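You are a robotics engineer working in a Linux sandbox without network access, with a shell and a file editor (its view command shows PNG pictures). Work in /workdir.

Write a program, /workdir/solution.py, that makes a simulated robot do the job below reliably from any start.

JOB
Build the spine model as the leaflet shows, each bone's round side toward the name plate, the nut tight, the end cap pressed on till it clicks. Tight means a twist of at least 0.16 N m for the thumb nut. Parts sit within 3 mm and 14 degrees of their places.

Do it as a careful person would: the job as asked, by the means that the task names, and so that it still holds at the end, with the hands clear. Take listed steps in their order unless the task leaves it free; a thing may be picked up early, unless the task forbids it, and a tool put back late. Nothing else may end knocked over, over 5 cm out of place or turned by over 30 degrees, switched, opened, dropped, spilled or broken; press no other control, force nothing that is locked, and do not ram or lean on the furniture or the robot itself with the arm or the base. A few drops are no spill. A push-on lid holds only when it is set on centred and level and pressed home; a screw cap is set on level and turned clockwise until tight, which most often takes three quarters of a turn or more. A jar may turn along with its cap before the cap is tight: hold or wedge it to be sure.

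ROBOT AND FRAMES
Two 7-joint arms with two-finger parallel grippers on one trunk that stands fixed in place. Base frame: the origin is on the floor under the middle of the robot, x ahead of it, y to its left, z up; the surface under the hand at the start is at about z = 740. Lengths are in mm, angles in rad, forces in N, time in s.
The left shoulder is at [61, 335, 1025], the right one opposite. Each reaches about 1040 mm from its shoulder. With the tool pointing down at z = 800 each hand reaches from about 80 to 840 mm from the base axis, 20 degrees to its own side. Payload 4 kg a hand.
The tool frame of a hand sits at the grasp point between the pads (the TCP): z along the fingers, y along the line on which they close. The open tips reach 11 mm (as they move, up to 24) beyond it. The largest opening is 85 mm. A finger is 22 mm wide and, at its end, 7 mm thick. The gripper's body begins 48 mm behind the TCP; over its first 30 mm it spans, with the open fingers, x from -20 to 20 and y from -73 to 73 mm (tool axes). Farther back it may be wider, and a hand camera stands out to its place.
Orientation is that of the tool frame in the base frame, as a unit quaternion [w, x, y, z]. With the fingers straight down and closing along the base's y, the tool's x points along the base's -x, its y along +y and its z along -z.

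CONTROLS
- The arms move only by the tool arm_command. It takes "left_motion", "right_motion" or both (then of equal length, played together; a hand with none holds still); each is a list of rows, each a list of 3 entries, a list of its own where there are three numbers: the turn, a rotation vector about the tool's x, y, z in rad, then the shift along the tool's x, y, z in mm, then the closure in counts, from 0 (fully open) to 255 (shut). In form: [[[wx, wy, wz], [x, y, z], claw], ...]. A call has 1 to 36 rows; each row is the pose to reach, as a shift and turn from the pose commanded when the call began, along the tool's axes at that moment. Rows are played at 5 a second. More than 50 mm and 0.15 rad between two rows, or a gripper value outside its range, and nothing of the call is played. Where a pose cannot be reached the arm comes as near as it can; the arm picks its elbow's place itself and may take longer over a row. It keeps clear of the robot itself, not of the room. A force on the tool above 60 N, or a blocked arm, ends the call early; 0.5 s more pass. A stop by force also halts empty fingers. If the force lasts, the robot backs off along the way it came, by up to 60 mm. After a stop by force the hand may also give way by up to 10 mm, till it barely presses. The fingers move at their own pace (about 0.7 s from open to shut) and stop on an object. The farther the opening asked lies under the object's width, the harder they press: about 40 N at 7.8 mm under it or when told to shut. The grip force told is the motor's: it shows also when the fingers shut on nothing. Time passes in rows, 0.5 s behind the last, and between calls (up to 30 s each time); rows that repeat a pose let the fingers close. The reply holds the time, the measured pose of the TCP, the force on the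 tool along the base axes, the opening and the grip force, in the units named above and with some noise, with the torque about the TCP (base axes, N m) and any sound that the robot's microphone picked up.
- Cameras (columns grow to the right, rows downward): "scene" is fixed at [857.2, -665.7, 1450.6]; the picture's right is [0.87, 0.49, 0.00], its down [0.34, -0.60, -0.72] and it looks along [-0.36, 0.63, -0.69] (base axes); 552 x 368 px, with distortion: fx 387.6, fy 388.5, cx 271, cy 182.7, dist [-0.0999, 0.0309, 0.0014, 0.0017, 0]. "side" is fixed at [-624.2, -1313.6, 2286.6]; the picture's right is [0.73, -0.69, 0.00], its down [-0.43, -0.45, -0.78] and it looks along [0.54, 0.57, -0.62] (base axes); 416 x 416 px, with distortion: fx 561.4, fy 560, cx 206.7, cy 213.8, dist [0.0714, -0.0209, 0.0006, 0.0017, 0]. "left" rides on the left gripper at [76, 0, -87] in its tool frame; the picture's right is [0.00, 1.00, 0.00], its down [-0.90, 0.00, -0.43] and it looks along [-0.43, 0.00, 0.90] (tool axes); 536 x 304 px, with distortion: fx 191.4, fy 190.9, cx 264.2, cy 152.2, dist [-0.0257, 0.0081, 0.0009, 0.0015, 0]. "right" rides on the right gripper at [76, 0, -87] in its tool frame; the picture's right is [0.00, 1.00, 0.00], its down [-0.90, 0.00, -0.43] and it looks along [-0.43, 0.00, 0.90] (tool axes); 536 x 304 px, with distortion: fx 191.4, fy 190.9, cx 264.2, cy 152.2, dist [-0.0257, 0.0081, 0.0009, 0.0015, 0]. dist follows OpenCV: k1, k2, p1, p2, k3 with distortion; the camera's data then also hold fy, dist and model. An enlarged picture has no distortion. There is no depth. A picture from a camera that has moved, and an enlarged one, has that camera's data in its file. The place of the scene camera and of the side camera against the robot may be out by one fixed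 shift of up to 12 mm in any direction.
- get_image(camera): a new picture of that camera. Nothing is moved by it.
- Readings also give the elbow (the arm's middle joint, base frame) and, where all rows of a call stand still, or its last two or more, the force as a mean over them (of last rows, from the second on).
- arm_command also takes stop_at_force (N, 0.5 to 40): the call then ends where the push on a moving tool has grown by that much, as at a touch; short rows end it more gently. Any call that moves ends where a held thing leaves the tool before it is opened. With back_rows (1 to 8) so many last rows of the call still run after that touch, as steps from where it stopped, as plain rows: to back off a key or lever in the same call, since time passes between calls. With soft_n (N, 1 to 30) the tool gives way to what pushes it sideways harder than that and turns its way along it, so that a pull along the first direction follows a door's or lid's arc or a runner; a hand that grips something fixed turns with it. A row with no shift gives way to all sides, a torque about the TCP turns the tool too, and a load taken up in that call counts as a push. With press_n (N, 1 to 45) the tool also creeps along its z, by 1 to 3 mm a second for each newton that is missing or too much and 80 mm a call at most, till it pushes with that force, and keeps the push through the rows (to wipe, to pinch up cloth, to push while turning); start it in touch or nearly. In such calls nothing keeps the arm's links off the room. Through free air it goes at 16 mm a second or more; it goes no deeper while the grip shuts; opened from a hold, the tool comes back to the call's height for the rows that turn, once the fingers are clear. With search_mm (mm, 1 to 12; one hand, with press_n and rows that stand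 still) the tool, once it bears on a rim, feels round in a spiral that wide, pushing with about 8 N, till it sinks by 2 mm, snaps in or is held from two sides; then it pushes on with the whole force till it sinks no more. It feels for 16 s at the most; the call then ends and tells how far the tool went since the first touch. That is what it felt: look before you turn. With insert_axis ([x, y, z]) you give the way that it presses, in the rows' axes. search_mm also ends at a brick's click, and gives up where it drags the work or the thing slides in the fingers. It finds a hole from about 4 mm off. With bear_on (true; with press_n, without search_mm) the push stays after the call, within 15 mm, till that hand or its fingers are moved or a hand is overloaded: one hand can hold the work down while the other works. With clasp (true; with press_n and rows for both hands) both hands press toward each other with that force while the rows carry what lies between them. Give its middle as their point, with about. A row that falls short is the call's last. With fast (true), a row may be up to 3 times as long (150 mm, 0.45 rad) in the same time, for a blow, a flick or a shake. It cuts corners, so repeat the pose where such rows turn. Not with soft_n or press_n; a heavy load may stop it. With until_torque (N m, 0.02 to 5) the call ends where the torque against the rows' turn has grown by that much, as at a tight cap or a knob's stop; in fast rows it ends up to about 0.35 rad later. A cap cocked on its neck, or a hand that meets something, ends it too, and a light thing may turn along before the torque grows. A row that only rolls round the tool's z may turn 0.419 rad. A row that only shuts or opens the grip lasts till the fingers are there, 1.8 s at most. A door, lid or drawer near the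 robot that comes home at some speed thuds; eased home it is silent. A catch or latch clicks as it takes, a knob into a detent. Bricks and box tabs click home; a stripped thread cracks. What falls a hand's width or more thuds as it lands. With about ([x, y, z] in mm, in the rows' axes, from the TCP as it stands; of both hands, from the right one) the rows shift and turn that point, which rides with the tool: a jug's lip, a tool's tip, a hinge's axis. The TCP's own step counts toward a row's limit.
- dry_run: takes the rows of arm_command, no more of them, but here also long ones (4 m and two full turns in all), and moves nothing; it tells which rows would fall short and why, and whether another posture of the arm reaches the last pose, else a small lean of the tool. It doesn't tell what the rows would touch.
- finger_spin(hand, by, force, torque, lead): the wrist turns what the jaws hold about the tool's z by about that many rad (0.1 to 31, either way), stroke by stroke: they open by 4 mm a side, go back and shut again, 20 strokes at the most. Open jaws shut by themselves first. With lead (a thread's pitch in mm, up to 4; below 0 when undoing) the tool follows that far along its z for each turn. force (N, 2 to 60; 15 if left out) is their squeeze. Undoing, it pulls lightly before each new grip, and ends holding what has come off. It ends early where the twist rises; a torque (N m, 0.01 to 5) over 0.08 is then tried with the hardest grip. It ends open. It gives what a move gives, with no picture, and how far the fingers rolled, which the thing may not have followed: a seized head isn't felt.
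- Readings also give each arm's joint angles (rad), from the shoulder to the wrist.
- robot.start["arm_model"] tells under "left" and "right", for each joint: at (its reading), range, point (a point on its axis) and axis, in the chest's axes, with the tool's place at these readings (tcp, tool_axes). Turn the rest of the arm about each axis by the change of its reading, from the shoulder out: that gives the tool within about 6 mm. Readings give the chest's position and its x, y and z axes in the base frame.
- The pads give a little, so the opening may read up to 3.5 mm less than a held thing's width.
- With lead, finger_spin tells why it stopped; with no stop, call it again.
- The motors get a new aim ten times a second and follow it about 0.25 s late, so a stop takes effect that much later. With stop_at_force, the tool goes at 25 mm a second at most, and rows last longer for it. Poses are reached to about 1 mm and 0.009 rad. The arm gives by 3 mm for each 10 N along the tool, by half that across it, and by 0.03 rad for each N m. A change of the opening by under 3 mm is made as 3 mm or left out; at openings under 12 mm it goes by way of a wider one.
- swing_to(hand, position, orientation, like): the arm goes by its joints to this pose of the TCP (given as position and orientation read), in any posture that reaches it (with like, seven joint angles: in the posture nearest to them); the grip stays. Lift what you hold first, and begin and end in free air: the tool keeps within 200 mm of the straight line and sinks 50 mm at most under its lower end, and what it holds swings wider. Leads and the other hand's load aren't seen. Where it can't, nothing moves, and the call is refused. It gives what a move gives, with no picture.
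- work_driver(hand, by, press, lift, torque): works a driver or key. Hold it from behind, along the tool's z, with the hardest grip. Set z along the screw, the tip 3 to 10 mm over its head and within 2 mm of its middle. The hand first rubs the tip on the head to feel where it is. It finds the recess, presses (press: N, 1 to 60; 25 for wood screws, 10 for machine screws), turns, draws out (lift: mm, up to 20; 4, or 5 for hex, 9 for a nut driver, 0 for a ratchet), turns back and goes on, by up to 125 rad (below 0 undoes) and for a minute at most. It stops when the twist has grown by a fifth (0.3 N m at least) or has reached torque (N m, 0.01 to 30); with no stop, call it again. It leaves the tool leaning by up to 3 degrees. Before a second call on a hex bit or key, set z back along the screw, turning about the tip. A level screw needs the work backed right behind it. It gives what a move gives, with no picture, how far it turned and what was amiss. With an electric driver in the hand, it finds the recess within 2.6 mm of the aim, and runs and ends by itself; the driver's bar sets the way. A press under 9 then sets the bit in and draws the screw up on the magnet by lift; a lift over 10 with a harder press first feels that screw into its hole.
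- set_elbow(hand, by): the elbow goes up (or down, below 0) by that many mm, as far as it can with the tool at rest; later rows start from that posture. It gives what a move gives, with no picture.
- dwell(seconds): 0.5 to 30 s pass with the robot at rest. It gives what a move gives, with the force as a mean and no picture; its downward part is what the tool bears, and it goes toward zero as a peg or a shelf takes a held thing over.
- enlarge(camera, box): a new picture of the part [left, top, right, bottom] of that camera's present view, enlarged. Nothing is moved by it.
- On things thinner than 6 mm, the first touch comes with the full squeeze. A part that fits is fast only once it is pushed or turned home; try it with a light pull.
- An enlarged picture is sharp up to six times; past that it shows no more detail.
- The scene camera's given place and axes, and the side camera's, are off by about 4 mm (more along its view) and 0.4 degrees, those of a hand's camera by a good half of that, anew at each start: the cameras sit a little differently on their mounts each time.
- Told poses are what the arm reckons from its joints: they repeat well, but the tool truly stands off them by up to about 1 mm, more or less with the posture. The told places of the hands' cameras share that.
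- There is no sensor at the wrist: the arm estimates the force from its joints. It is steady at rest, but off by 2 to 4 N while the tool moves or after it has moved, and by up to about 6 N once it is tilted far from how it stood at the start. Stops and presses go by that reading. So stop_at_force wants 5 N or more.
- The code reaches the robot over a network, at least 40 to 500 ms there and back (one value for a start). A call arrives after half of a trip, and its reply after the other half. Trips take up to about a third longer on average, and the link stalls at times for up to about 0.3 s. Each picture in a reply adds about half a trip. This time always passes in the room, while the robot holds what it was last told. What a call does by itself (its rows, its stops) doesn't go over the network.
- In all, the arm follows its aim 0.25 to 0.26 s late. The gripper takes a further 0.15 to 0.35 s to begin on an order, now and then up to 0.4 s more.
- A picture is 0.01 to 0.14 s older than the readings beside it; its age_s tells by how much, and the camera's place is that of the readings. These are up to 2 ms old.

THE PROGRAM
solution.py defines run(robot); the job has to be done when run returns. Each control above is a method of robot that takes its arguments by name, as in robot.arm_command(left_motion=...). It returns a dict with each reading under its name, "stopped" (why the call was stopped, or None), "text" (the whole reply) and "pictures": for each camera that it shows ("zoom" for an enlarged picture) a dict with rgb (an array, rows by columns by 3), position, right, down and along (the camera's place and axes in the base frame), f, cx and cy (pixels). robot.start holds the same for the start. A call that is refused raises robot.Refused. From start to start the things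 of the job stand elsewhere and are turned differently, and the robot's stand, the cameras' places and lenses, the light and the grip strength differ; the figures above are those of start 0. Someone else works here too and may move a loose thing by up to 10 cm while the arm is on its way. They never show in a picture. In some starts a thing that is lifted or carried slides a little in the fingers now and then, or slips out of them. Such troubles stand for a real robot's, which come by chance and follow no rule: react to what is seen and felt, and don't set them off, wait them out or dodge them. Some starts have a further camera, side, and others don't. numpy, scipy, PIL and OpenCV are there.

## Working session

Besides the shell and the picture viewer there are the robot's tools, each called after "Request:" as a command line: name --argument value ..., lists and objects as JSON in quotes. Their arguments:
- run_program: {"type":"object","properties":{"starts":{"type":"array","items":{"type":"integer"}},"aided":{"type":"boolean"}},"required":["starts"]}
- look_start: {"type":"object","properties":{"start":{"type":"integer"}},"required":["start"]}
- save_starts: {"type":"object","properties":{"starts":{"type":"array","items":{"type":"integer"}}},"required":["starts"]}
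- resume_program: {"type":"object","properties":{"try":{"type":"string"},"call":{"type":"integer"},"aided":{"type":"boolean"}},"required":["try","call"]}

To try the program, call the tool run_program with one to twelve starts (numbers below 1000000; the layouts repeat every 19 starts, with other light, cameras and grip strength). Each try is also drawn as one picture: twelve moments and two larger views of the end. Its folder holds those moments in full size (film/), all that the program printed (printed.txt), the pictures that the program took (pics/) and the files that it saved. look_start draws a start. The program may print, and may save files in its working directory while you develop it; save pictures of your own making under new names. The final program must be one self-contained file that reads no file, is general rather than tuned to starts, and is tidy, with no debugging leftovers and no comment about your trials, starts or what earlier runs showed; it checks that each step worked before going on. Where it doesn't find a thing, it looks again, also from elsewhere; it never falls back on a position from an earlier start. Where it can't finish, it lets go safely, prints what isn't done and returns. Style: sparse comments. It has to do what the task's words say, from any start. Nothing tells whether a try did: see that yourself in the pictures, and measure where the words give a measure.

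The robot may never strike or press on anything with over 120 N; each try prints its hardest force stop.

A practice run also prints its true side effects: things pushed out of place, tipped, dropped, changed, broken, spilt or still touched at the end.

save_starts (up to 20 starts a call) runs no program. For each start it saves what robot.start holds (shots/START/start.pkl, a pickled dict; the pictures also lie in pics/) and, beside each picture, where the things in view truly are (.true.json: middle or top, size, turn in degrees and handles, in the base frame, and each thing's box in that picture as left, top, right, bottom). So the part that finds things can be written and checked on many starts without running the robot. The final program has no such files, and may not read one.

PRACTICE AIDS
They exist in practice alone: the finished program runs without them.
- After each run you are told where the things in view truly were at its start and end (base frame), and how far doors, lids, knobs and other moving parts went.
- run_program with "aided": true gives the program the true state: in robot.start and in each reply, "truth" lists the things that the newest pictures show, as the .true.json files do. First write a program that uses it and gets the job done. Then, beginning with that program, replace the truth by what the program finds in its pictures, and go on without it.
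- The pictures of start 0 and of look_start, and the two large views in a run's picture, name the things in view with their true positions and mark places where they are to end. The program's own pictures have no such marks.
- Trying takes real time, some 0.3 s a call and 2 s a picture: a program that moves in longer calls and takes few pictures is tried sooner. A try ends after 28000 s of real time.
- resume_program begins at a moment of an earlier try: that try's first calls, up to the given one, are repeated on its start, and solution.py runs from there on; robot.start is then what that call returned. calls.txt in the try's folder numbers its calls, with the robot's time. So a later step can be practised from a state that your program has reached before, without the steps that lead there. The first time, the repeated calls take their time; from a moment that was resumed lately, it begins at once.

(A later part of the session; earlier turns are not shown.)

```bash
cd /workdir && cut -c1-190 runs/044_start125/log.txt | head -80
```

```text
[5|5]   calibrate finger 0.81/0.93 d (-1 3.6 -1.2) (0 0 0) # 0
[36|27]   calibrate finger 0.82/0.91 d (1.7 0 -0.4) (0 0 0) # 11
[62|46]   find_stan board 0.38/0.41 d (-1.9 -2.3 0) (0 0 0) # 1
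[62|46]   find_stan board 0.14/0.11 d (1.6 0.6 0) (0 0 0) # 2
[62|46]   find_leaf leafle 0.24/0.45 d (-37.8 92.8 0) (0 0 0) # 1
[62|46]   find_leaf leafle 0.24/0.45 d (-37.6 43.3 0) (0 0 0) # 1
[62|46]   find_leaf leafle 0.24/0.46 d (-37.3 -7 0) (0 0 0) # 1
[62|46]   find_leaf leafle 0.25/0.46 d (-37.1 -57.3 0) (0 0 0) # 1
[62|46]   find_leaf leafle 0.23/0.45 d (-38.3 -11.8 0) (0 0 0) # 1
[62|46]   find_leaf leafle 0.23/0.44 d (-38.1 -61.7 0) (0 0 0) # 1
[62|46]   find_leaf leafle 0.21/0.40 d (-38.6 74.4 0) (0 0 0) # 1
[62|46]   find_leaf leafle 0.28/0.45 d (-11.8 121.8 0) (0 0 1) # 1
[62|46]   find_leaf leafle 0.38/0.66 d (-12.5 112.1 0) (0 0 1) # 1
[62|46]   find_leaf leafle 0.38/0.67 d (-12.4 62.1 0) (0 0 1) # 1
[62|46]   find_leaf leafle 0.38/0.67 d (-12.1 12.2 0) (0 0 1) # 1
[62|46]   find_leaf leafle 0.38/0.66 d (-11.9 -37.8 0) (0 0 1) # 1
[62|46]   find_leaf leafle 0.38/0.66 d (-11.7 -87.9 0) (0 0 1) # 1
[62|46]   find_leaf leafle 0.37/0.66 d (-11.6 -138.1 0) (0 0 1) # 1
[62|46] SURVEY #22 stand (551.8 18.2 763) (0.6) blu(405 18) gre(493 308) red(704 197) pur(668 352) yel(716 -279) dis(446 138) dis(496 -283) dis(534 -384) dis(562 -281) dis(365 -207) dis(390 
[104|53]   measure sacrum 0.64/0.64 d (-0.3 0.7 0) (0 0 0) # 22
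[104|53]   measured True sacrum (721.5 -151.6 778.7) (0 0 1) 0.64 # 22
[104|53] PICK sacrum right pitch 45 w 29.6 at (721.5 -151.6 778.7) lean 0 
[116|58]   pick sacrum 0.65/0.71 d (0.6 0.6 -0.2) (0 0 2) # 24
[120|60]   held 29.6 29.3
[121|62] STOP swing_to stopped (right hand): the held thing left the tool; the commanded pose is now the measured one
[121|62] HEARD thud
Trouble: the right arm did not arrive (stopped (right hand): the held thing left the tool; the commanded pose is now the measured one).
The sacrum slipped out of the fingers.
[206|114] SURVEY #45 stand (551.9 17.6 763) (0.3) red(705 197) gre(493 307) pur(669 351) blu(405 18) dis(447 137) dis(562 -280) dis(534 -109) dis(365 -207) yel(716 -279) dis(390 -106) dis(53
[250|122]   measure sacrum 0.22/0.36 d (-0.5 -2.5 0) (4 0 -2) # 45
[250|122]   measured False sacrum (781.3 -1 765.8) (-1 -0.03 0.02) -0.03 # 45
Trouble: the sacrum is not where it was seen.
[320|174] SURVEY #73 stand (552.3 17.1 763) (0) blu(405 18) gre(493 307) pur(669 351) dis(447 138) dis(534 -384) red(705 197) dis(534 -110) dis(561 -280) dis(365 -208) dis(389 -105) yel(716 
[360|180]   measure sacrum 0.20/0.40 d (0 1.2 0) (1 -2 -1) # 73
[360|180]   measured False sacrum (498.7 -314.2 777.2) (0.99 -0.1 -0.08) 0.01 # 73
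Trouble: the sacrum is not where it was seen.
[417|226] SURVEY #101 stand (551.4 17.1 763) (0.1) blu(405 18) gre(494 308) dis(447 138) pur(669 351) dis(534 -384) dis(534 -110) dis(561 -280) dis(389 -106) dis(364 -208) red(705 196) yel(7
[456|232]   measure sacrum 0.18/0.30 d (0.7 -2.2 0) (-6 -3 -4) # 101
[456|232]   measured False sacrum (779.3 -171.5 767.1) (-1 -0.05 0.02) 0.09 # 101
Trouble: the sacrum is not where it was seen.
[547|288] SURVEY #129 stand (551.6 17.8 763) (0.5) gre(494 308) pur(669 351) blu(405 18) red(705 197) dis(448 137) dis(562 -280) dis(534 -384) dis(534 -110) dis(390 -106) dis(365 -207) yel(7
[585|294]   measure sacrum 0.04/0.17 d (2.1 4.1 0) (0 0 -3) # 129
[585|294]   measured False sacrum (888.8 -557.1 764.9) (1 0.04 0) 0.0 # 129
Trouble: the sacrum is not where it was seen.
[648|342] SURVEY #157 stand (552.1 17.4 763) (0.5) blu(405 18) gre(494 307) red(705 197) pur(669 351) yel(715 -279) dis(447 138) dis(534 -384) dis(534 -111) dis(365 -207) dis(561 -280) dis(3
[692|349]   measure sacrum 0.13/0.25 d (-0.2 0.6 0) (0 -3 1) # 157
[692|349]   measured False sacrum (972.2 -524.4 767.3) (1 0.03 0) 0.0 # 157
Trouble: the sacrum is not where it was seen.
[776|402] SURVEY #185 stand (552 17.9 763) (0.4) gre(493 308) pur(669 351) blu(405 18) red(705 197) yel(716 -279) dis(447 137) dis(534 -384) dis(562 -280) dis(535 -111) dis(365 -207) dis(390
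[820|411]   measured False sacrum (422.3 -262.4 771.1) (0.16 0.15 0.98) 0.21 # 185
Trouble: the sacrum is not where it was seen.
[883|459] SURVEY #213 stand (551.5 17.6 763) (0) blu(405 18) red(705 197) pur(669 352) dis(534 -384) gre(494 308) dis(446 139) dis(534 -110) dis(561 -281) yel(715 -279) dis(389 -105) dis(365
Trouble: no hand can take the sacrum from where it lies.
Trouble: no hand can take the sacrum from where it lies.
Trouble: no hand can take the sacrum from where it lies.
[956|503] SURVEY #239 stand (551.2 17.1 763) (0.2) gre(494 307) blu(405 18) dis(448 138) pur(669 351) dis(534 -384) dis(534 -110) dis(561 -280) dis(389 -105) dis(365 -207) red(705 196) yel(7
[1002|511]   measure sacrum 0.09/0.20 d (0.1 0.3 0) (0 0 -1) # 239
[1002|511]   measured False sacrum (874.1 -123.6 764) (1 0 0.02) -0.01 # 239
Trouble: the sacrum is not where it was seen.
[1076|562] SURVEY #267 stand (551.1 18.5 763) (0.7) gre(493 308) pur(668 352) red(704 197) blu(404 19) dis(447 138) dis(534 -384) dis(562 -280) dis(534 -109) dis(365 -207) dis(390 -106) yel(
[1118|569]   measure sacrum 0.04/0.17 d (-3.1 -7.5 0) (0 0 2) # 267
[1118|569]   measured False sacrum (872.4 -584.7 760.9) (0.99 0.16 0.03) -0.0 # 267
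Trouble: the sacrum is not where it was seen.
[1201|623] SURVEY #295 stand (552.1 17.2 763) (0.1) red(705 197) pur(669 351) gre(493 308) blu(405 18) yel(716 -279) dis(447 137) dis(562 -280) dis(535 -111) dis(534 -384) dis(365 -207) dis(
[1243|630]   measure sacrum 0.13/0.24 d (-0.6 2.2 0) (3 -3 2) # 295
[1243|630]   measured False sacrum (974.8 -433.3 764.4) (1 0.08 0.02) 0.01 # 295
Trouble: the sacrum is not where it was seen.
[1312|681] SURVEY #323 stand (552.4 17.6 763) (0) blu(405 18) gre(494 307) pur(669 351) red(705 197) yel(716 -279) dis(447 138) dis(534 -384) dis(561 -281) dis(534 -109) dis(365 -207) dis(38
[1353|687]   measure sacrum 0.12/0.27 d (1 0.1 0) (0 2 0) # 323
[1353|687]   measured False sacrum (979 -555.2 764.3) (0.99 0.17 0.01) 0.01 # 323
Trouble: the sacrum is not where it was seen.
[1422|736] SURVEY #351 stand (552.2 17.4 763) (0.1) gre(494 308) pur(669 351) red(705 197) blu(405 18) yel(716 -279) dis(447 136) dis(534 -111) dis(365 -208) dis(561 -281) dis(390 -106) dis(
Trouble: no hand can take the sacrum from where it lies.
Not on the rod: sacrum, disc, red-tipped vertebra, disc, yellow-tipped vertebra, disc, green-tipped vertebra, disc, blue-tipped vertebra, disc, purple-tipped vertebra, disc, steel collar, th
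The thumb nut is not tight.
The end cap has not clicked.
```

```bash
cd /workdir && cat src/a_geom.py src/b_see.py
```

```text
"""Builds the spine model: threads the bones and discs on the rod, then collar, nut and cap."""
from collections import namedtuple
from itertools import islice
from operator import attrgetter

import cv2
import numpy as np
from scipy.spatial.transform import Rotation

UP = np.array([0.0, 0.0, 1.0])
TABLE_Z = 740.0


class Trouble(Exception):
    """A step that did not work out."""


class Beyond(Trouble):
    """A part that cannot be gripped where it lies."""


class Refusal(Trouble):
    """A call that the robot did not carry out."""


# ---------------------------------------------------------------- geometry

def rot(v):
    return Rotation.from_rotvec(v).as_matrix()


def rotvec(R):
    return Rotation.from_matrix(R).as_rotvec()


def yawed(a):
    return rot([0.0, 0.0, a])


def yaw_of(T):
    return np.arctan2(T[1, 0], T[0, 0])


def lean_of(T):
    return np.arccos(np.clip(T[2, 2], -1, 1))


def wrap(a):
    return (a + np.pi) % (2 * np.pi) - np.pi


def norm(v):
    return np.linalg.norm(v, axis=-1)


def unit(v):
    return v / np.maximum(norm(v), 1e-9)[..., None]


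def frame(p=(0, 0, 0), R=np.eye(3)):
    T = np.eye(4)
    T[:3, :3], T[:3, 3] = R, p
    return T


def turns(count):
    return np.array([frame(R=yawed(2 * np.pi * k / count)) for k in range(count)])


def inv(T):
    return np.linalg.inv(T)


def apply(T, P):
    return np.asarray(P, float) @ T[:3, :3].T + T[:3, 3]


def shifted(T, d):
    return frame(T[:3, 3] + d, T[:3, :3])


def levelled(R, up):
    """These axes tipped by the shortest way till their direction up points up."""
    up = R[:3, :3] @ up
    return rot(unit(np.cross(up, UP)) * np.arccos(np.clip(up[2], -1, 1))) @ R[:3, :3]


def leaned(R, lean):
    """These axes tipped by the shortest way till their z leans by that much."""
    return rot(unit(np.cross(UP, R[:3, 2])) * (lean - lean_of(R))) @ R[:3, :3]


def apart(A, B):
    return norm(A[:3, 3] - B[:3, 3]), norm(rotvec(A[:3, :3] @ B[:3, :3].T))


def slant(azimuth, tilt):
    """Tool axes that point down, leaning by tilt toward the azimuth, with the camera on top."""
    return yawed(azimuth) @ rot([0.0, -tilt, 0.0]) @ np.diag([1.0, -1.0, -1.0])


def plumb(T):
    return slant(yaw_of(T), 0)


def prism(T, half, top, rounding=0.0):
    """An upright obstacle with a rounded rectangle as its footprint."""
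    return [T[0, 3], T[1, 3], yaw_of(T), half[0], half[1], rounding, top]


def gaps(centres, radii, prisms):
    """For sets of spheres, each sphere's distance to the nearest prism."""
    x, y, yaw, hx, hy, rounding, top = np.asarray(prisms, np.float32).T
    c = centres.astype(np.float32)[..., None]
    dx, dy = c[..., 0, :] - x, c[..., 1, :] - y
    u = np.abs(dx * np.cos(yaw) + dy * np.sin(yaw)) - hx
    v = np.abs(dy * np.cos(yaw) - dx * np.sin(yaw)) - hy
    side = np.hypot(np.maximum(u, 0), np.maximum(v, 0)) + np.minimum(np.maximum(u, v), 0) - rounding
    over = c[..., 2, :] - top
    d = np.hypot(np.maximum(side, 0), np.maximum(over, 0)) + np.minimum(np.maximum(side, over), 0)
    return d.min(-1) - radii


# ---------------------------------------------------------------- seeing

OPPONENTS = np.array([[1 / 3, 1.5, 0], [1 / 3, -1.5, 1.5], [1 / 3, 0, -1.5]], np.float32)
RANDOM = np.random.default_rng(0)


class Fit(namedtuple("Fit", "pose score snug")):
    """A pose, how well it explains the pictures, and the share of its edges that they show."""

    @property
    def plausible(self):
        return self.score > 0.2 or self.snug > 0.45


def blurred(image, sigma):
    return cv2.GaussianBlur(image, (0, 0), sigma)


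class Shot:
    """A picture with its camera, prepared for things at about that distance."""

    def __init__(self, picture, eye, distance):
        self.eye = eye
        self.axes = np.array([picture[k] for k in ("right", "down", "along")])
        self.f, self.centre = picture["f"], np.array([picture["cx"], picture["cy"]])
        self.scale = self.f / distance
        light = blurred(picture["rgb"].astype(np.float32), 0.8) + 20
        self.light, self.colours = light @ OPPONENTS, np.log(light) @ OPPONENTS
        down, right = np.gradient(blurred(self.colours, max(0.4, 0.3 * self.scale)) * self.scale, axis=(0, 1))
        tensor = np.stack([right ** 2 - down ** 2, 2 * right * down, right ** 2 + down ** 2], 2).sum(-1)
        tensor = blurred(tensor, 0.8 * self.scale)
        self.grain = tensor[..., :2] / (tensor[..., 2:] + 0.04 ** 2)

    def sample(self, image, rays, smooth=False):
        """The image along rays from the eye, and whether they lie within it."""
        c = rays @ self.axes.T.astype(np.float32)
        uv = (self.centre + self.f * c[..., :2] / np.maximum(c[..., 2:], 1)).astype(np.float32)
        last = np.array(image.shape[1::-1]) - 1
        inside = ((uv >= 1) & (uv < last)).all(-1)
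        if smooth:
            return cv2.remap(image, uv, None, cv2.INTER_LINEAR, borderMode=cv2.BORDER_REPLICATE), inside
        uv = (uv * inside[..., None] + 0.5).astype(int)
        return image[uv[..., 1], uv[..., 0]], inside

    def edges(self, shape, poses):
        """For each pose: rays to the shape's edges, the directions across them, and how well they show."""
        R = poses[:, :3, :3].astype(np.float32)
        rays = shape.points - (self.eye - poses[:, :3, 3]).astype(np.float32)[:, None] @ R
        across = np.cross(unit(rays), shape.tangents)
        shows = norm(across) * (np.minimum(*((rays * face).sum(-1) for face in shape.faces)) <= 0)
        if shape.cores:
            shows *= ~shape.hidden(rays)
        across = unit(across)
        rays += shape.swell(across) * np.sign((across * shape.bulges).sum(-1))[..., None]
        return rays @ R.transpose(0, 2, 1), across @ R.transpose(0, 2, 1), shows

    def outline_match(self, shape, poses):
        rays, across, shows = self.edges(shape, poses)
        grain, inside = self.sample(self.grain, rays)
        x, y = np.moveaxis(unit(across @ self.axes[:2].T), -1, 0)
        return ((grain[..., 0] * (x * x - y * y) + grain[..., 1] * 2 * x * y) * shows * inside).sum(1) / shows.sum(1)

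    def colour_match(self, shape, poses):
        rays = shape.spots @ poses[:, :3, :3].transpose(0, 2, 1) + (poses[:, :3, 3] - self.eye)[:, None]
        colours, inside = self.sample(self.colours, rays)
        off = colours - shape.colours
        weights = 1 / shape.tolerances ** 2
        light = (off * weights).sum(1) / (weights.sum(0) + len(weights) * np.array([1.5, 6, 6]))
        return (np.exp(-0.5 * ((off - light[:, None]) ** 2 * weights).sum(-1)) * inside).mean(1)

    def offsets(self, shape, pose, reach):
        """How far across each expected edge the picture's edge lies."""
        rays, across, shows = (v[0] for v in self.edges(shape, pose[None]))
        steps = np.linspace(-reach, reach, 25)
        light, inside = self.sample(self.light, rays[:, None] + steps[:, None] * across[:, None], True)
        slope = norm(np.gradient(light, steps, axis=1)) / light[:, :, :1].mean(1)
        peaks = (slope[:, 1:-1] >= slope[:, :-2]) & (slope[:, 1:-1] > slope[:, 2:])
        best = np.argmax(peaks * np.sqrt(slope[:, 1:-1]) * np.exp(-(steps[1:-1] / reach) ** 2), 1)
        row = np.arange(len(best))
        a, b, c = (slope[row, best + k] for k in range(3))
        offset = steps[best + 1] + np.clip(0.5 * (a - c) / np.minimum(a - 2 * b + c, -1e-6), -1, 1) * reach / 12
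        weight = shows * inside.all(1) * peaks[row, best] * np.minimum(b / 0.12, 1)
        return rays + self.eye, across, offset, weight, shows

    def alone(self, shape, pose):
        """How clearly a small part stands out from all that is round it, up to 1."""
        if not shape.small:
            return 1.0
        ring = apply(pose, shape.middle) + circle(shape.balls[0, 3] + 3) @ self.axes[:2]
        own, around = (self.sample(self.colours, points - self.eye)[0] for points in (apply(pose, shape.spots), ring))
        return np.mean(norm((around - np.median(own, 0)) / [0.5, 0.2, 0.25]) > 1) ** 2

    def rays(self, u, v):
        """Rays through these pixels, each one mm down."""
        rays = np.c_[(np.c_[u, v] - self.centre) / self.f, np.ones(len(u))] @ self.axes
        return (rays / -rays[:, 2:])[rays[:, 2] < -0.3]

    def likeness(self, shape, slack=1.0):
        return np.exp(-0.5 * norm((self.colours - shape.colours[0]) / (slack * shape.tolerances[0])) ** 2)

    def clutter(self, shape, count):
        """Rays drawn by chance, mostly where edges of many directions crowd on the shape's colour."""
        grain = self.grain * blurred(self.likeness(shape, 2), 2 * self.scale)[..., None]
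        crowd = np.abs(blurred(norm(grain), 20 * self.scale) - norm(blurred(grain, 20 * self.scale))) ** 3
        odds = crowd.ravel().astype(float) + 1e-12
        v, u = np.unravel_index(RANDOM.choice(odds.size, count, p=odds / odds.sum()), crowd.shape)
        return self.rays(u, v)

    def blobs(self, size, count, shape=None):
        """Rays to patches of about that size that are dark, or coloured like the shape."""
        image = self.likeness(shape) if shape else -self.colours[..., 0]
        contrast = blurred(image, 0.3 * size * self.scale) - blurred(image, 0.8 * size * self.scale)
        window = np.ones((int(size * self.scale) | 1,) * 2)
        v, u = np.nonzero((contrast == cv2.dilate(contrast, window)) & (contrast > 0.06))
        order = np.argsort(-contrast[v, u])[:count]
        return self.rays(u[order], v[order])


def match(shots, shape, poses):
    """How well the shape in each of these poses explains the pictures, up to 1."""
    total = 0
    for shot in shots:
        colour = shot.colour_match(shape, poses) if len(shape.spots) else 1
        total = total + shot.outline_match(shape, poses) * (0.3 + 0.7 * colour)
    return total / len(shots)


def scattered(poses, spread):
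    noise = RANDOM.normal(size=(len(poses), 6)) * spread
    poses = poses.copy()
    poses[:, :3, :3] = rot(noise[:, 3:]) @ poses[:, :3, :3]
    poses[:, :3, 3] += noise[:, :3]
    return poses


def settle(shots, shape, pose, prior, spread):
    """Draws the pose onto the edges in the pictures; spread tells how loosely the prior holds it."""
    stiffness = (0.5 / np.maximum(spread, 1e-5)) ** 2
    finest = max(0.7, 2.0 / shots[0].scale)
    for reach in finest * np.array([2.5, 1.8, 1.3, 1, 1]):
        seen = [shot.offsets(shape, pose, reach) for shot in shots]
        points, across, offset, weight, shows = (np.concatenate(v) for v in zip(*seen))
        J = np.hstack([across, np.cross(points - pose[:3, 3], across)])
        home = np.r_[prior[:3, 3] - pose[:3, 3], rotvec(prior[:3, :3] @ pose[:3, :3].T)]
        step = np.zeros(6)
        for _ in range(5):
            w = weight / (1 + ((offset - J @ step) / (0.3 * reach)) ** 2)
            step = np.linalg.solve(J.T @ (J * w[:, None]) + np.diag(stiffness), J.T @ (w * offset) + stiffness * home)
        pose = frame(pose[:3, 3] + step[:3], rot(step[3:]) @ pose[:3, :3])
    return pose, w.sum() / shows.sum()


def fit(shots, shape, seeds, spread, tries=1500):
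    """The pose near one of the seeds that fits the pictures best, and how well it does."""
    seeds, spread = np.reshape(seeds, (-1, 4, 4)), np.array(spread, float)
    poses, origin = seeds, np.arange(len(seeds))
    for share, keep in ((1, 40), (0.5, 25), (0.3, 12), (0.15, 3)):
        picks = RANDOM.integers(len(poses), size=int(tries * max(share, 0.3)))
        poses, origin = np.vstack([poses, scattered(poses[picks], share * spread)]), np.r_[origin, origin[picks]]
        best = np.argsort(-match(shots, shape, poses))[:keep]
        poses, origin = poses[best], origin[best]
    pose, snug = max((settle(shots, shape, p, seeds[i], spread) for p, i in zip(poses, origin)), key=lambda r: r[1])
    return Fit(pose, match(shots, shape, pose[None])[0], snug)


def search(shots, shape, seeds, spread):
    """A fit that begins farther off."""
    rough = fit(shots, shape, seeds, spread, 3000)
    closer = fit(shots, shape, rough.pose, [2, 2, 1.5, 0.1, 0.1, 0.08], 800)
    return max(rough, closer, key=lambda found: found.snug + found.score)
```

```bash
cd /workdir && cat src/c_shapes.py src/d_arm.py
```

```text
# ---------------------------------------------------------------- shapes
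# A part's frame sits on its top face in the middle of the hole, x away from the round side.
# An edge is a point, its tangent, how far the body bulges beside it, the two faces that meet there,
# and the proportions of that bulge along x, y and z.

ROD_LENGTH, THREAD_LENGTH, BASE_HEIGHT, BOARD_HEIGHT, RIM_HEIGHT = 273.0, 36.0, 14.0, 9.0, 11.0
# The middle between the pads, the line on which they close, the width, how far the tips go past that middle,
# whether the hand may slant much, how much worse than the best hold this is, and the side that has to be up.
Hold = namedtuple("Hold", "middle across width depth slants cost side", defaults=[True, 0.0, None])
ON_EDGE = ((-90, 0), (90, 0), (180, 0))
ROUND = (1, 1, 1)
BLADE = 9.2  # a vertebra's rear process: taken from its free end, and only to set the bone upright
IVORY, SHADOW = (5.4, 0.05, 0.2), (4.0, 0.2, 0.35)


def oval(a, b, power=2.3, corners=16):
    t = np.arange(corners) * 2 * np.pi / corners
    d = np.c_[np.cos(t), np.sin(t)]
    return np.sign(d) * np.abs(d) ** (2 / power) * [a, b]


def circle(radius):
    return oval(radius, radius, 2, 24 if radius > 4 else 12)


def oblong(a, b, x=0.0, y=0.0):
    return np.array([[a, b], [-a, b], [-a, -b], [a, -b]]) + [x, y]


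def rim(corners, z, each=1, face=1, wall=1.0, rounding=0.0):
    """The edges round a level face that looks up (1) or down (-1); wall is how freely they show from the side."""
    edges = []
    for a, b in zip(corners, np.roll(corners, -1, 0)):
        along = np.r_[unit(b - a), 0]
        out = np.cross(along, UP)
        faces = face * UP, wall * out + (1 - wall) * face * UP
        edges += [[[*(a + k * (b - a)), z] - rounding * out, along, rounding * out, *faces, ROUND]
                  for k in np.linspace(0, 1, each + 2)[1:-1]]
    return np.array(edges)


def peg(a, b, radii, count, round_end=True, tall=1.0):
    """The outline of a peg from a to b that is so many times as tall as it is wide."""
    a, b = np.array(a, float), np.array(b, float)
    along = unit(b - a)
    side = unit(np.cross(along, [0.01, 0.003, 1]))
    edges = [(a + k * (b - a), along, s * side * np.interp(k, [0, 1], radii))
             for k in np.linspace(0, 1, count) for s in (1, -1)]
    if round_end:
        edges += [(b, side * np.cos(w) - along * np.sin(w), radii[1] * (along * np.cos(w) + side * np.sin(w)))
                  for w in (-0.8, 0, 0.8)]
    return np.array([[*e, [0, 0, 0], [0, 0, 0], [1, 1, tall]] for e in edges])


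def crown(centre, radius, tall):
    """The outline of a peg's end that points along x, as it shows from there."""
    return np.array([[centre, [0, -z, y], radius * unit(np.array([0.5, y, z])), *[[1, 0, 0]] * 2, [1, 1, tall]]
                     for y, z in unit(oval(tall, 1, 2, 12))])


def line(a, b, count):
    return peg(a, b, (0, 0), count, False)


def flank(a, b, radius, count):
    """A rounded edge from a up to b, as it shows from before or behind."""
    along = unit(np.subtract(b, a))
    return np.array([[p, along, radius * np.cross(along, [1, 0, 0]), [1, 0, -0.6], [-1, 0, -0.6], ROUND]
                     for p in np.linspace(a, b, count + 2)[1:-1]])


def pit(centre, radius):
    """The edge of a small hollow in the round side."""
    return np.array([[centre + [0, radius * y, radius * z], [0, -z, y], [0, 0, 0], [-1, 0.5, -0.6], [-1, -0.1, -0.3],
                      ROUND] for y, z in oval(1, 1, 2, 5)])


def drum(radius, top, bottom):
    return np.vstack([rim(circle(radius), top), rim(circle(radius), bottom, face=-1),
                      peg([0, 0, top - 1.5], [0, 0, bottom + 1.5], (radius, radius), 4, False)])


def mirrored(edges):
    return np.vstack([edges, edges * [1, -1, 1]])


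def paint(colour, tolerance, *spots):
    """Spots with their log brightness, red-green and green-blue."""
    return [[*spot, *colour, *tolerance] for spot in spots]


def ring_of(radius, z, count=4):
    return [(*p, z) for p in oval(radius, radius, 2, count)]


class Shape:
    """What a thing looks like, the room it takes and where it can be gripped.

    blocks: x, y, half length along x and y, rounding, top.
    turns: in how many ways it fits on the rod. leans: at which angles it may be found lying.
    stations: the lean and the roll with which it may be laid down on its way to standing upright.
    cores: the middles and half axes of the ball-like bodies of a bone, which hide the edges behind them.
    """

    def __init__(self, name, edges, spots=(), height=0.0, blocks=((0,) * 6,), holds=(), turns=1, leans=(0,),
                 stations=(), cores=()):
        self.name, self.height, self.blocks, self.holds, self.cores = name, height, blocks, holds, cores
        self.turns, self.leans = turns, np.radians(leans)
        self.stations = [rot([0, lean, 0]) @ yawed(roll) for lean, roll in np.radians([(0, 0), *stations])]
        rows = np.vstack(edges).astype(np.float32).transpose(1, 0, 2)
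        self.points, self.tangents, self.bulges, *self.faces, self.proportions = rows
        self.spots, self.colours, self.tolerances = np.array(spots, np.float32).reshape(-1, 3, 3).transpose(1, 0, 2)
        self.balls = np.array([[x + k * a, y + k * b, (top - height) / 2, np.hypot(r, (top + height) / 2)]
                               for x, y, a, b, r, top in blocks for k in ((-1, 0, 1) if a + b else (0,))])
        x, y, a, b, r, _ = np.transpose(blocks)
        front, back = (x - a - r).min(), (x + a + r).max()
        self.middle = np.array([(front + back) / 2, 0, -height / 2])
        self.radius = max((back - front) / 2, (b + r).max())
        self.small = self.radius < 20

    def swell(self, ways):
        """From each edge's point to where its bulge reaches farthest in that way."""
        return unit(ways * self.proportions) * (self.proportions * norm(self.bulges)[:, None])

    def hidden(self, rays):
        behind = False
        for centre, size in np.float32(self.cores):
            points = (self.points - centre) / size
            past = (points * unit(rays / size)).sum(-1)
            behind |= (past > 0.4) & (norm(points) ** 2 - past ** 2 < 1)
        return behind

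    def underside(self, pose):
        return apply(pose, self.points + self.swell(np.cross(self.tangents, np.cross(self.tangents, pose[2, :3]))))

    def lowest(self, pose):
        if self.cores:
            return self.underside(pose)[:, 2].min()
        return min(apply(pose, [x + k * a, y + k * b, z])[2] - r * np.sin(lean_of(pose))
                   for x, y, a, b, r, top in self.blocks[:1] for z in (top, -self.height) for k in (1, -1))

    def resting(self, R):
        """Turned like this, with its middle over the origin and its lowest point at that height."""
        return frame([*(-R @ self.middle)[:2], -self.lowest(frame(R=R))], R)

    def rests(self, lean):
        """Resting poses at this lean, turned all the way round."""
        return turns(24 if not self.small else 12 if 0 < lean < 3 else 1) @ self.resting(rot([0, lean, 0]))

    def prisms(self, pose):
        """The thing in this pose as upright obstacles."""
        tip, found = np.sin(lean_of(pose)), []
        for x, y, a, b, r, top in self.blocks:
            ends = apply(pose, [[x + k * a, y + k * b, z] for z in (top, -self.height) for k in (1, -1)])
            run = (ends[0] - ends[1])[:2] / 2
            found.append([*ends.mean(0)[:2], np.arctan2(run[1], run[0]), norm(run), 0,
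                          r + tip * (top + self.height) / 2, ends[:, 2].max() + tip * r])
        return found


def vertebra(colour, tint, a, b, span):
    """a and b: half the body's depth and width; span: how far the side processes reach."""
    knob = np.array([a + 18.5, 0.52 * b + 4.4, 0.6])
    edges = [rim(oval(a, b), -1.3, 2), rim(oblong(4.3, 4.3), 0, 4, wall=0),
             rim(oval(a, b), -23.7, 2, -1), rim(oblong(4.3, 4.3), -25, 4, -1, wall=0),
             mirrored(peg([a + 10.3, span - 20, -7.6], [a + 13.1, span - 2.7, -6.8], (3.8, 2.85), 6, tall=1.6)),
             mirrored(peg(knob - [3, 1, 6], knob, (4.1, 4.1), 2)),
             peg([a + 28, 0, -13], [a + 41.4, 0, -14], (4, 4), 4, tall=2.4), crown([a + 41.4, 0, -14], 4, 2.4)]
    spots = (paint(IVORY, (0.25, 0.1, 0.12), *ring_of(10, 0)) + paint(SHADOW, (0.7, 0.3, 0.3), (0, 0, 0))
             + paint(np.add(IVORY, tint), (0.4, 0.3, 0.3), (a + 35, 0, -12), (a + 41, 0, -12),
                     *((a + 12.5, s * (span - d), -6.5) for s in (1, -1) for d in (4, 8))))
    blocks = [(0, 0, 0, b - a + 1, a, 0), (a + 12, 0, 0, span - 4, 4.5, -3), (a + 12, 0, 0, 6, 13, -2),
              (knob[0], 0, 0, knob[1], 4.5, 5), (a + 32, 0, 10, 0, 4.5, -6)]
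    holds = [Hold((0, 0, z), (0, way, 0), 2 * b - 0.6, depth, way > 0, cost + 0.8 * (way < 0), UP)
             for z, depth, cost in ((-12, 11, 0), (-6, 5, 1.4)) for way in (1, -1)]
    for way in (1, -1):
        holds += [Hold((a + 37, 0, -14), (0, way, 0), BLADE, 8, True, 2.0),
                  Hold((0, 0, -13), (0, way, 0), 2 * b - 0.6, 10, False, 0.0, -UP)]
    return Shape(f"{colour}-tipped vertebra", edges, spots, 25.0, blocks, holds,
                 leans=(0, -90, -173), stations=((-90, 0), (-173, 0)),
                 cores=[((0, 0, -12.5), (a + 1, b + 1, 16)), ((a + 16, 0, -13), (7, 20, 13))])


def all_round(z, width, depth):
    return [Hold((0, 0, z), across, width, depth) for across in turns(24)[:, :3, 1]]


SACRUM = Shape(
    "sacrum",
    [rim(oval(18.2, 25.5), -0.7, 2), rim(oblong(4.3, 4.3), 0, 4, wall=0),
     mirrored(peg([3.7, 29, -18], [3.8, 38, -14.4], (13.8, 13.4), 4)),
     mirrored(peg([22.2, 15.2, -7.9], [28.2, 17, -2.2], (4.4, 4.4), 3)),
     mirrored(flank([0.2, 17.5, -53], [3, 42.3, -18], 8, 13)), mirrored(flank([3, 42.3, -18], [3, 43.3, -12], 8, 3)),
     mirrored(flank([3, 43.3, -12], [3, 40.1, -7], 8, 3)), rim(oval(13.3, 20.7) - [3.3, 0], -59.5, 1, -1),
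     peg([20.3, 0, -20], [16, 0, -48], (10.3, 6.4), 4, False),
     *(mirrored(pit(centre, 3.3)) for centre in np.linspace([-10.9, 21.2, -16.6], [-12.7, 16.4, -45.7], 3))],
    paint(IVORY, (0.25, 0.1, 0.12), *ring_of(11, -2), (27, 16.5, -2), (27, -16.5, -2),
          *((4, y, -10) for y in (-44, -33, 33, 44))) + paint(SHADOW, (0.6, 0.3, 0.3), (0, 0, 0), (1, 1, 0)),
    59.5, [(0, 0, 0, 8, 18.5, 0), (4, 0, 0, 37, 15.5, -4), (26, 0, 0, 16.5, 7, 3)],
    [hold for way in (-1, 1) for hold in (
        *(Hold((4, 35 * wing, -17), (way, 0, 0), 29.6, 12, way == wing) for wing in (-1, 1)),
        Hold((28, 0, -2), (0, way, 0), 42.8, 9, side=(1, 0, 0)),
        Hold((-3, 0, -29.75), (0, 0, way), 60.3, 8, side=(-1, 0, 0)))],
    leans=(0, 75, -93), stations=((-93, 0), (-90, 62), (-90, -62), (75, 0)), cores=[((0, 0, -29.75), (17, 32, 31))])
DISC = Shape(
    "disc", [rim(oval(17.0, 23.5), -4.3, 2, rounding=7), rim(oblong(4.3, 4.3), 0, 4, wall=0)],
    paint((5.3, -0.24, -0.12), (0.3, 0.13, 0.13), *ring_of(10, 0), (0, 17, 0), (0, -17, 0)),
    9.0, [(0, 0, 0, 7, 17.3, 0)],
    [Hold((0, 0, -4.5), across, 2 * (oval(17, 23.5) @ across[:2]).max(), 3.7, k % 3 == 0, 1.0 if k % 3 else 0.0)
     for k, across in enumerate(turns(12)[:, :3, 1])], turns=2)
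VERTEBRAE = [vertebra("red", (-0.55, 1.1, -0.05), 17.6, 25.7, 43.2),
             vertebra("yellow", (-0.3, 0.15, 1.1), 17.1, 24.6, 41.4),
             vertebra("green", (-0.55, -0.7, 0.5), 16.6, 23.5, 44.1),
             vertebra("blue", (-0.45, -0.45, -0.8), 16.1, 22.1, 39.6),
             vertebra("purple", (-0.45, 0.5, -1.05), 15.5, 20.5, 35.0)]
COLLAR = Shape(
    "steel collar", [drum(11, 0, -9), rim(circle(3.3), 0, wall=0)],
    paint((5.2, 0.05, 0.05), (0.5, 0.15, 0.2), *ring_of(7.3, -2.5)),
    9.0, [(0, 0, 0, 0, 11, 0)], all_round(-4.5, 22, 3.7), 12, (0, 45, 90), ON_EDGE)
NUT = Shape(
    "thumb nut", [drum(14.8, 0, -10), rim(circle(3), 0, wall=0), rim(circle(7.5), -13, face=-1, wall=0.22),
                  rim(circle(3), -13, face=-1, wall=0), peg([0, 0, -10.7], [0, 0, -12.4], (7.5, 7.5), 3, False)],
    paint((4.8, 0.4, 1.4), (0.5, 0.25, 0.5), *ring_of(10.5, -2), *ring_of(5, -12)),
    13.0, [(0, 0, 0, 0, 15, 0)], all_round(-5, 29.5, 6), 12, (0, 45, 90, 135, 180), ON_EDGE)
CAP = Shape(
    "end cap", [drum(7, -3, -16), mirrored(flank([0, 7, -3], [0, 4.3, 0], 0, 4)), rim(circle(4.3), 0),
                rim(circle(2.9), -16, face=-1, wall=0)],
    paint((4.2, 0, 0), (0.45, 0.2, 0.2), (0, 0, -1), *ring_of(3, -1.5), *ring_of(5, -4), *ring_of(5, -14)),
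    16.0, [(0, 0, 0, 0, 7, 0)], all_round(-8, 14, 5), 12, (0, 90, 135, 180), ON_EDGE)
ORDER = [SACRUM, *(shape for bone in VERTEBRAE for shape in (DISC, bone)), DISC, COLLAR, NUT, CAP]

STAND = Shape(
    "stand", [rim(oblong(65, 75, 8), 0, 14), rim(oblong(16, 65, -38), 0, 8, wall=0)],
    paint((4.4, 0, -0.05), (0.4, 0.15, 0.15), *((x, y, 0) for x in (-10, 25, 62) for y in (-62, -25, 25, 62)))
    + paint((5.2, 0.2, 0.7), (0.4, 0.25, 0.4), *((-46, y, 0) for y in (-58, -46, 46, 58))),
    BASE_HEIGHT, [(8, 0, 65, 75, 0, 0)])
BOARD = Shape("board", [mirrored(rim(oblong(150, 5.2, 0, 365), RIM_HEIGHT, 12, wall=0)),
                        *(line([x, -350, 0], [x, 350, 0], 25) for x in (-150, 150))])
LEAFLET = Shape(
    "leaflet", [line([0, -212, 2], [0, 212, 2], 30), mirrored(line([4, 212, 3], [44, 212, 72], 10))],
    paint((5.45, 0, 0), (0.2, 0.12, 0.15), *((x, y, 1.7 * x) for x in (14, 22) for y in (-50, -5, 60, 110, 195))))
PADS = Shape("finger pads", [mirrored(np.vstack([
    *(line([11, y, -24], [11, y, 6], 8) for y in (44.1, 49.2)),
    line([-11, 42.55, -24], [-11, 42.55, 6], 6), line([-6, 42.55, 11.5], [6, 42.55, 11.5], 6),
    line([11, 45, 8.2], [11, 48.5, 8.2], 4), line([11, 45, -26], [11, 48.5, -26], 4)]))])


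def rod_shape(bare):
    """The upper end of the rod, of which that length is bare; its frame is on the tip."""
    thread = min(bare, THREAD_LENGTH)
    edges = [rim(circle(2.2), 0), peg([0, 0, -2], [0, 0, 2 - thread], (2.9, 2.9), int(thread / 2), False)]
    if bare > THREAD_LENGTH + 15:
        edges += [line([*p, -THREAD_LENGTH - 4], [*p, -min(bare, 80)], 3) for p in oblong(4, 4)]
    return Shape("rod", edges)


# ---------------------------------------------------------------- arms

OPEN = 85.0
CAMERA_AT = np.array([76.0, 0.0, -87.0])
CAMERA_AXES = np.array([[0, 1, 0], [-0.9026, 0, -0.4305], [-0.4305, 0, 0.9026]])
HAND_BODY = np.array([[0, -20, -70, 23], [0, 20, -70, 23], [-43, 0, -95, 19], [-43, 0, -113, 19],
                      [82, 0, -100, 20], [55, 0, -115, 12], [0, 0, -125, 42], [58, -28, -155, 26],
                      [58, 28, -155, 26], [0, 0, -170, 45], [0, 0, -215, 46], [0, 0, -260, 50]], float)


def tip_reach(width):
    """How far the finger tips stand beyond the TCP at this opening."""
    return np.sqrt(57.15 ** 2 - (width / 2 - 5) ** 2) - 32.4


def claw_for(width):
    return int(np.interp(width, [0, 11, 25.1, 45.2, 65.4, OPEN], [255, 220, 180, 120, 60, 0]))


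def hand_spheres(width):
    tip, w = tip_reach(width), width / 2
    finger = [[x, w + 3.5, tip - 3.5, 3.6] for x in (-7.5, 0, 7.5)]
    finger += [[x, w + 6, tip - z, 6.2] for x in (-5, 5) for z in (13, 26)] + [[0, w + 4, tip - 19, 8]]
    links = [[x, y, z, 12] for x in (-8, 8) for y, z in ((w + 14, tip - 46), (w / 2 + 37, tip / 2 - 60), (62, -66))]
    mirror = [1, -1, 1, 1]
    return np.vstack([finger, np.multiply(finger, mirror), links, np.multiply(links, mirror), HAND_BODY])


class Link:
    """The robot with its newest readings."""

    def __init__(self, robot):
        self.robot, self.now, self.heard = robot, robot.start, ""

    def ask(self, name, **args):
        try:
            return getattr(self.robot, name)(**args)
        except self.robot.Refused as why:
            raise Refusal(f"{name} was refused: {why}") from None

    def call(self, name, **args):
        self.now = self.ask(name, **args)
        self.heard += str(self.now.get("heard", ""))
        return self.now


class Arm:
    def __init__(self, link, name):
        self.link, self.name, self.side = link, name, 1 if name == "left" else -1
        model, chest = link.now["arm_model"][name], np.array(link.now["chest position"])
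        self.zero, (self.low, self.high) = np.array(model["at"]), np.array(model["range"]).T
        self.points, self.axes = np.array(model["point"]) + chest, unit(np.array(model["axis"]))
        self.tool = frame(model["tcp"] + chest, rot(rotvec(np.array(model["tool_axes"]).T)))
        self.cross = [np.cross(np.eye(3), a) for a in self.axes]
        self.aim, self.claw, self.resting = self.pose, 0, self.joints
        self.lens = link.now["pictures"][name]
        self.mount_error = np.zeros(3)
        self.load = np.zeros((0, 4))

    def read(self, what):
        return np.array(self.link.now[f"{self.name}_{what}"], float)

    @property
    def pose(self):
        return frame(self.read("position"), Rotation.from_quat(np.roll(self.read("orientation"), -1)).as_matrix())

    @property
    def joints(self):
        return self.read("joint angles")

    @property
    def width(self):
        return float(self.read("grip_width"))

    @property
    def hand(self):
        return np.vstack([hand_spheres(self.width), self.load])

    def chain(self, q):
        """Tool place, tool axes, joint points and joint axes for a batch of postures."""
        turn = np.atleast_2d(q) - self.zero
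        n = len(turn)
        R, t = np.tile(np.eye(3), (n, 1, 1)), np.zeros((n, 3))
        points, axes = np.empty((n, 7, 3)), np.empty((n, 7, 3))
        for j, K in enumerate(self.cross):
            points[:, j], axes[:, j] = R @ self.points[j] + t, R @ self.axes[j]
            a = turn[:, j, None, None]
            R = R @ (np.eye(3) + np.sin(a) * K + (1 - np.cos(a)) * (K @ K))
            t = points[:, j] - R @ self.points[j]
        return R @ self.tool[:3, 3] + t, R @ self.tool[:3, :3], points, axes

    def solve(self, T, q, rounds):
        """Postures near q that reach the poses T, and whether they do."""
        for _ in range(rounds):
            p, R, points, axes = self.chain(q)
            miss = np.hstack([(T[..., :3, 3] - p) / 300, rotvec(T[..., :3, :3] @ R.transpose(0, 2, 1))])
            J = np.concatenate([np.cross(axes, p[:, None] - points) / 300, axes], 2)
            step = (J @ np.linalg.solve(J.transpose(0, 2, 1) @ J + 1e-3 * np.eye(6), miss[..., None]))[..., 0]
            q = q + step / np.maximum(1, np.abs(step).max(1) / 0.5)[:, None]
        return q, norm(miss) < 0.004

    def postures(self, T):
        """For each pose, postures with several elbow places and both wrist flips."""
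        wrist = T[:, :3, 3] - 310 * T[:, :3, 2] - self.points[1]
        toward = -self.side * np.arctan2(wrist[:, 1], wrist[:, 0])
        seeds = [np.stack(np.broadcast_arrays(toward + 0.8 * swivel, 0.6, swivel, 1.5, 0, 1.0, 0), 1)
                 for swivel in (-1.3, -0.7, -0.2, 0.4)] + [np.tile(self.joints, (len(T), 1))]
        index = np.tile(np.arange(len(T)), len(seeds))
        q, _ = self.solve(T[index], np.vstack(seeds), 18)
        flipped = (q + [0, 0, 0, 0, np.pi, 0, np.pi]) * [1, 1, 1, 1, 1, -1, 1]
        index = np.tile(index, 2)
        q, reached = self.solve(T[index], wrap(np.vstack([q, flipped])), 3)
        keep = reached & (self.slack(q) > 0)
        return index[keep], q[keep]

    def slack(self, q):
        """How far postures stay from the joints' ends and from a stretched elbow."""
        return np.minimum(q - self.low - [0, 0, 0, 0.2, 0, 0, 0], self.high - q).min(-1) - 0.08

    def spheres(self, q, hand):
        p, R, points, _ = self.chain(q)
        shoulder, elbow, wrist = points[:, 1:2], points[:, 3:4], points[:, 5:6]
        upper = shoulder + np.array([0.4, 0.7, 1.0])[:, None] * (elbow - shoulder)
        fore = elbow + np.linspace(0.125, 1, 8)[:, None] * (wrist - elbow)
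        centres = np.concatenate([hand[:, :3] @ R.transpose(0, 2, 1) + p[:, None], upper, fore], 1)
        return centres, np.concatenate([hand[:, 3], [55, 55, 65, 60], np.full(6, 50), [58]])

    def play(self, rows, **options):
        return self.link.call("arm_command", **{f"{self.name}_motion": rows}, **options)["stopped"]

    def move(self, T, step=45.0, rest=0, **options):
        """Goes straight to the pose T. Tells why it was stopped, if it was."""
        change = inv(self.aim) @ T
        shift, turn = change[:3, 3], rotvec(change[:3, :3])
        n = int(np.clip(np.ceil(max(norm(shift) / step, norm(turn) / 0.12)), 1, 36 - rest))
        rows = [[(turn * i / n).tolist(), (shift * i / n).tolist(), self.claw] for i in range(1, n + 1)]
        stopped = self.play(rows + rows[-1:] * rest, **options)
        self.aim = self.pose if stopped else T
        return stopped

    def is_at(self, T):
        distance, angle = apart(self.pose, T)
        return distance < 2.0 and angle < 0.025

    def go(self, T, step=45.0):
        """A straight move that has to arrive."""
        for attempt in range(4):
            if attempt > 1:
                self.aim = self.pose
            stopped = self.move(T, step, rest=min(attempt, 1))
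            if stopped:
                raise Trouble(f"the {self.name} hand was stopped ({stopped})")
            if self.is_at(T):
                return
        raise Trouble(f"the {self.name} hand cannot get there")

    def feel(self, T, force, slow):
        """Goes toward T until it touches something, the last mm slowly. Tells whether it did."""
        way = T[:3, 3] - self.aim[:3, 3]
        if norm(way) > slow + 3 and self.move(shifted(T, -slow * unit(way)), 8, stop_at_force=force):
            return True
        return bool(self.move(T, 1.5, stop_at_force=force))

    def press(self, force, shift=(0, 0, 0)):
        """Pushes straight down, and shifts meanwhile."""
        shares = np.r_[np.zeros(10), np.linspace(0, 1, min(26, int(norm(shift) / 4)))]
        rows = [[[0, 0, 0], (share * self.aim[:3, :3].T @ shift).tolist(), self.claw] for share in shares]
        self.play(rows, press_n=force, insert_axis=(-self.pose[2, :3]).tolist())

    def spin(self, centre, by, torque):
        """Screws down what stands under centre, beginning with the wrist well within its range."""
        for tool in self.chain(np.linspace(self.joints, [*self.joints[:6], 0.8], 3)[1:])[1]:
            self.go(frame(centre, plumb(tool)))
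        stopped = self.link.call("finger_spin", hand=self.name, by=by, lead=1.0, torque=torque)["stopped"]
        self.aim, self.claw = self.pose, claw_for(self.width)
        return stopped

    def holds(self, width):
        return -4.5 < self.width - width < min(3, 0.1 * width) and self.read("gripper_force") > 5

    def swing(self, q, T=None, halvings=3):
        """Goes to the posture q; with a load, the robot may take that only in shorter legs."""
        if T is None:
            p, R, _, _ = self.chain(q)
            T = frame(p[0], R[0])
        quaternion = np.roll(Rotation.from_matrix(T[:3, :3]).as_quat(), 1)
        try:
            reply = self.link.call("swing_to", hand=self.name, position=T[:3, 3].tolist(),
                                   orientation=quaternion.tolist(), like=q.tolist())
        except Refusal:
            if not halvings:
                raise
            self.swing((self.joints + q) / 2, None, halvings - 1)
            return self.swing(q, T, halvings - 1)
        arrived = not reply["stopped"] and apart(self.pose, T)[0] < 3
        self.aim = T if arrived else self.pose
        if not arrived:
            raise Trouble(f"the {self.name} arm did not arrive ({reply['stopped']})")

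    def set_width(self, width):
        if claw_for(width) != self.claw:
            self.claw = claw_for(width)
            self.move(self.aim, rest=2)

    def look(self, point, span):
        """An enlarged picture that shows about span mm around the point."""
        x, y, z = CAMERA_AXES @ (apply(inv(self.pose), point) - CAMERA_AT)
        size, f = np.array(self.lens["rgb"].shape[1::-1]), self.lens["f"]
        half = size / np.clip(size[1] * z / (f * span), 1.2, 6) / 2
        middle = np.clip([self.lens["cx"] + f * x / z, self.lens["cy"] + f * y / z], half, size - half)
        box = np.r_[middle - half, middle + half].tolist()
        picture = self.link.ask("enlarge", camera=self.name, box=box)["pictures"]["zoom"]
        tool_axes = np.array([picture[k] for k in ("right", "down", "along")]).T @ CAMERA_AXES
        return Shot(picture, self.pose[:3, 3] + tool_axes @ (CAMERA_AT + self.mount_error), z)

    def looks(self, poses, point, span):
        shots = []
        for pose in poses:
            self.go(pose)
            shots.append(self.look(point, span))
        return shots

    def calibrate(self):
        """Finds how far the camera sits off its told place, from how it sees its own open fingers."""
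        if not self.mount_error.any():
            pads = fit([self.look(apply(self.pose, [0, 0, -8]), 85)], PADS, self.pose, [2.5] * 3 + [0.003] * 3)
            if pads.score > 0.5:
                self.mount_error = -apply(inv(self.pose), pads.pose[:3, 3])
```

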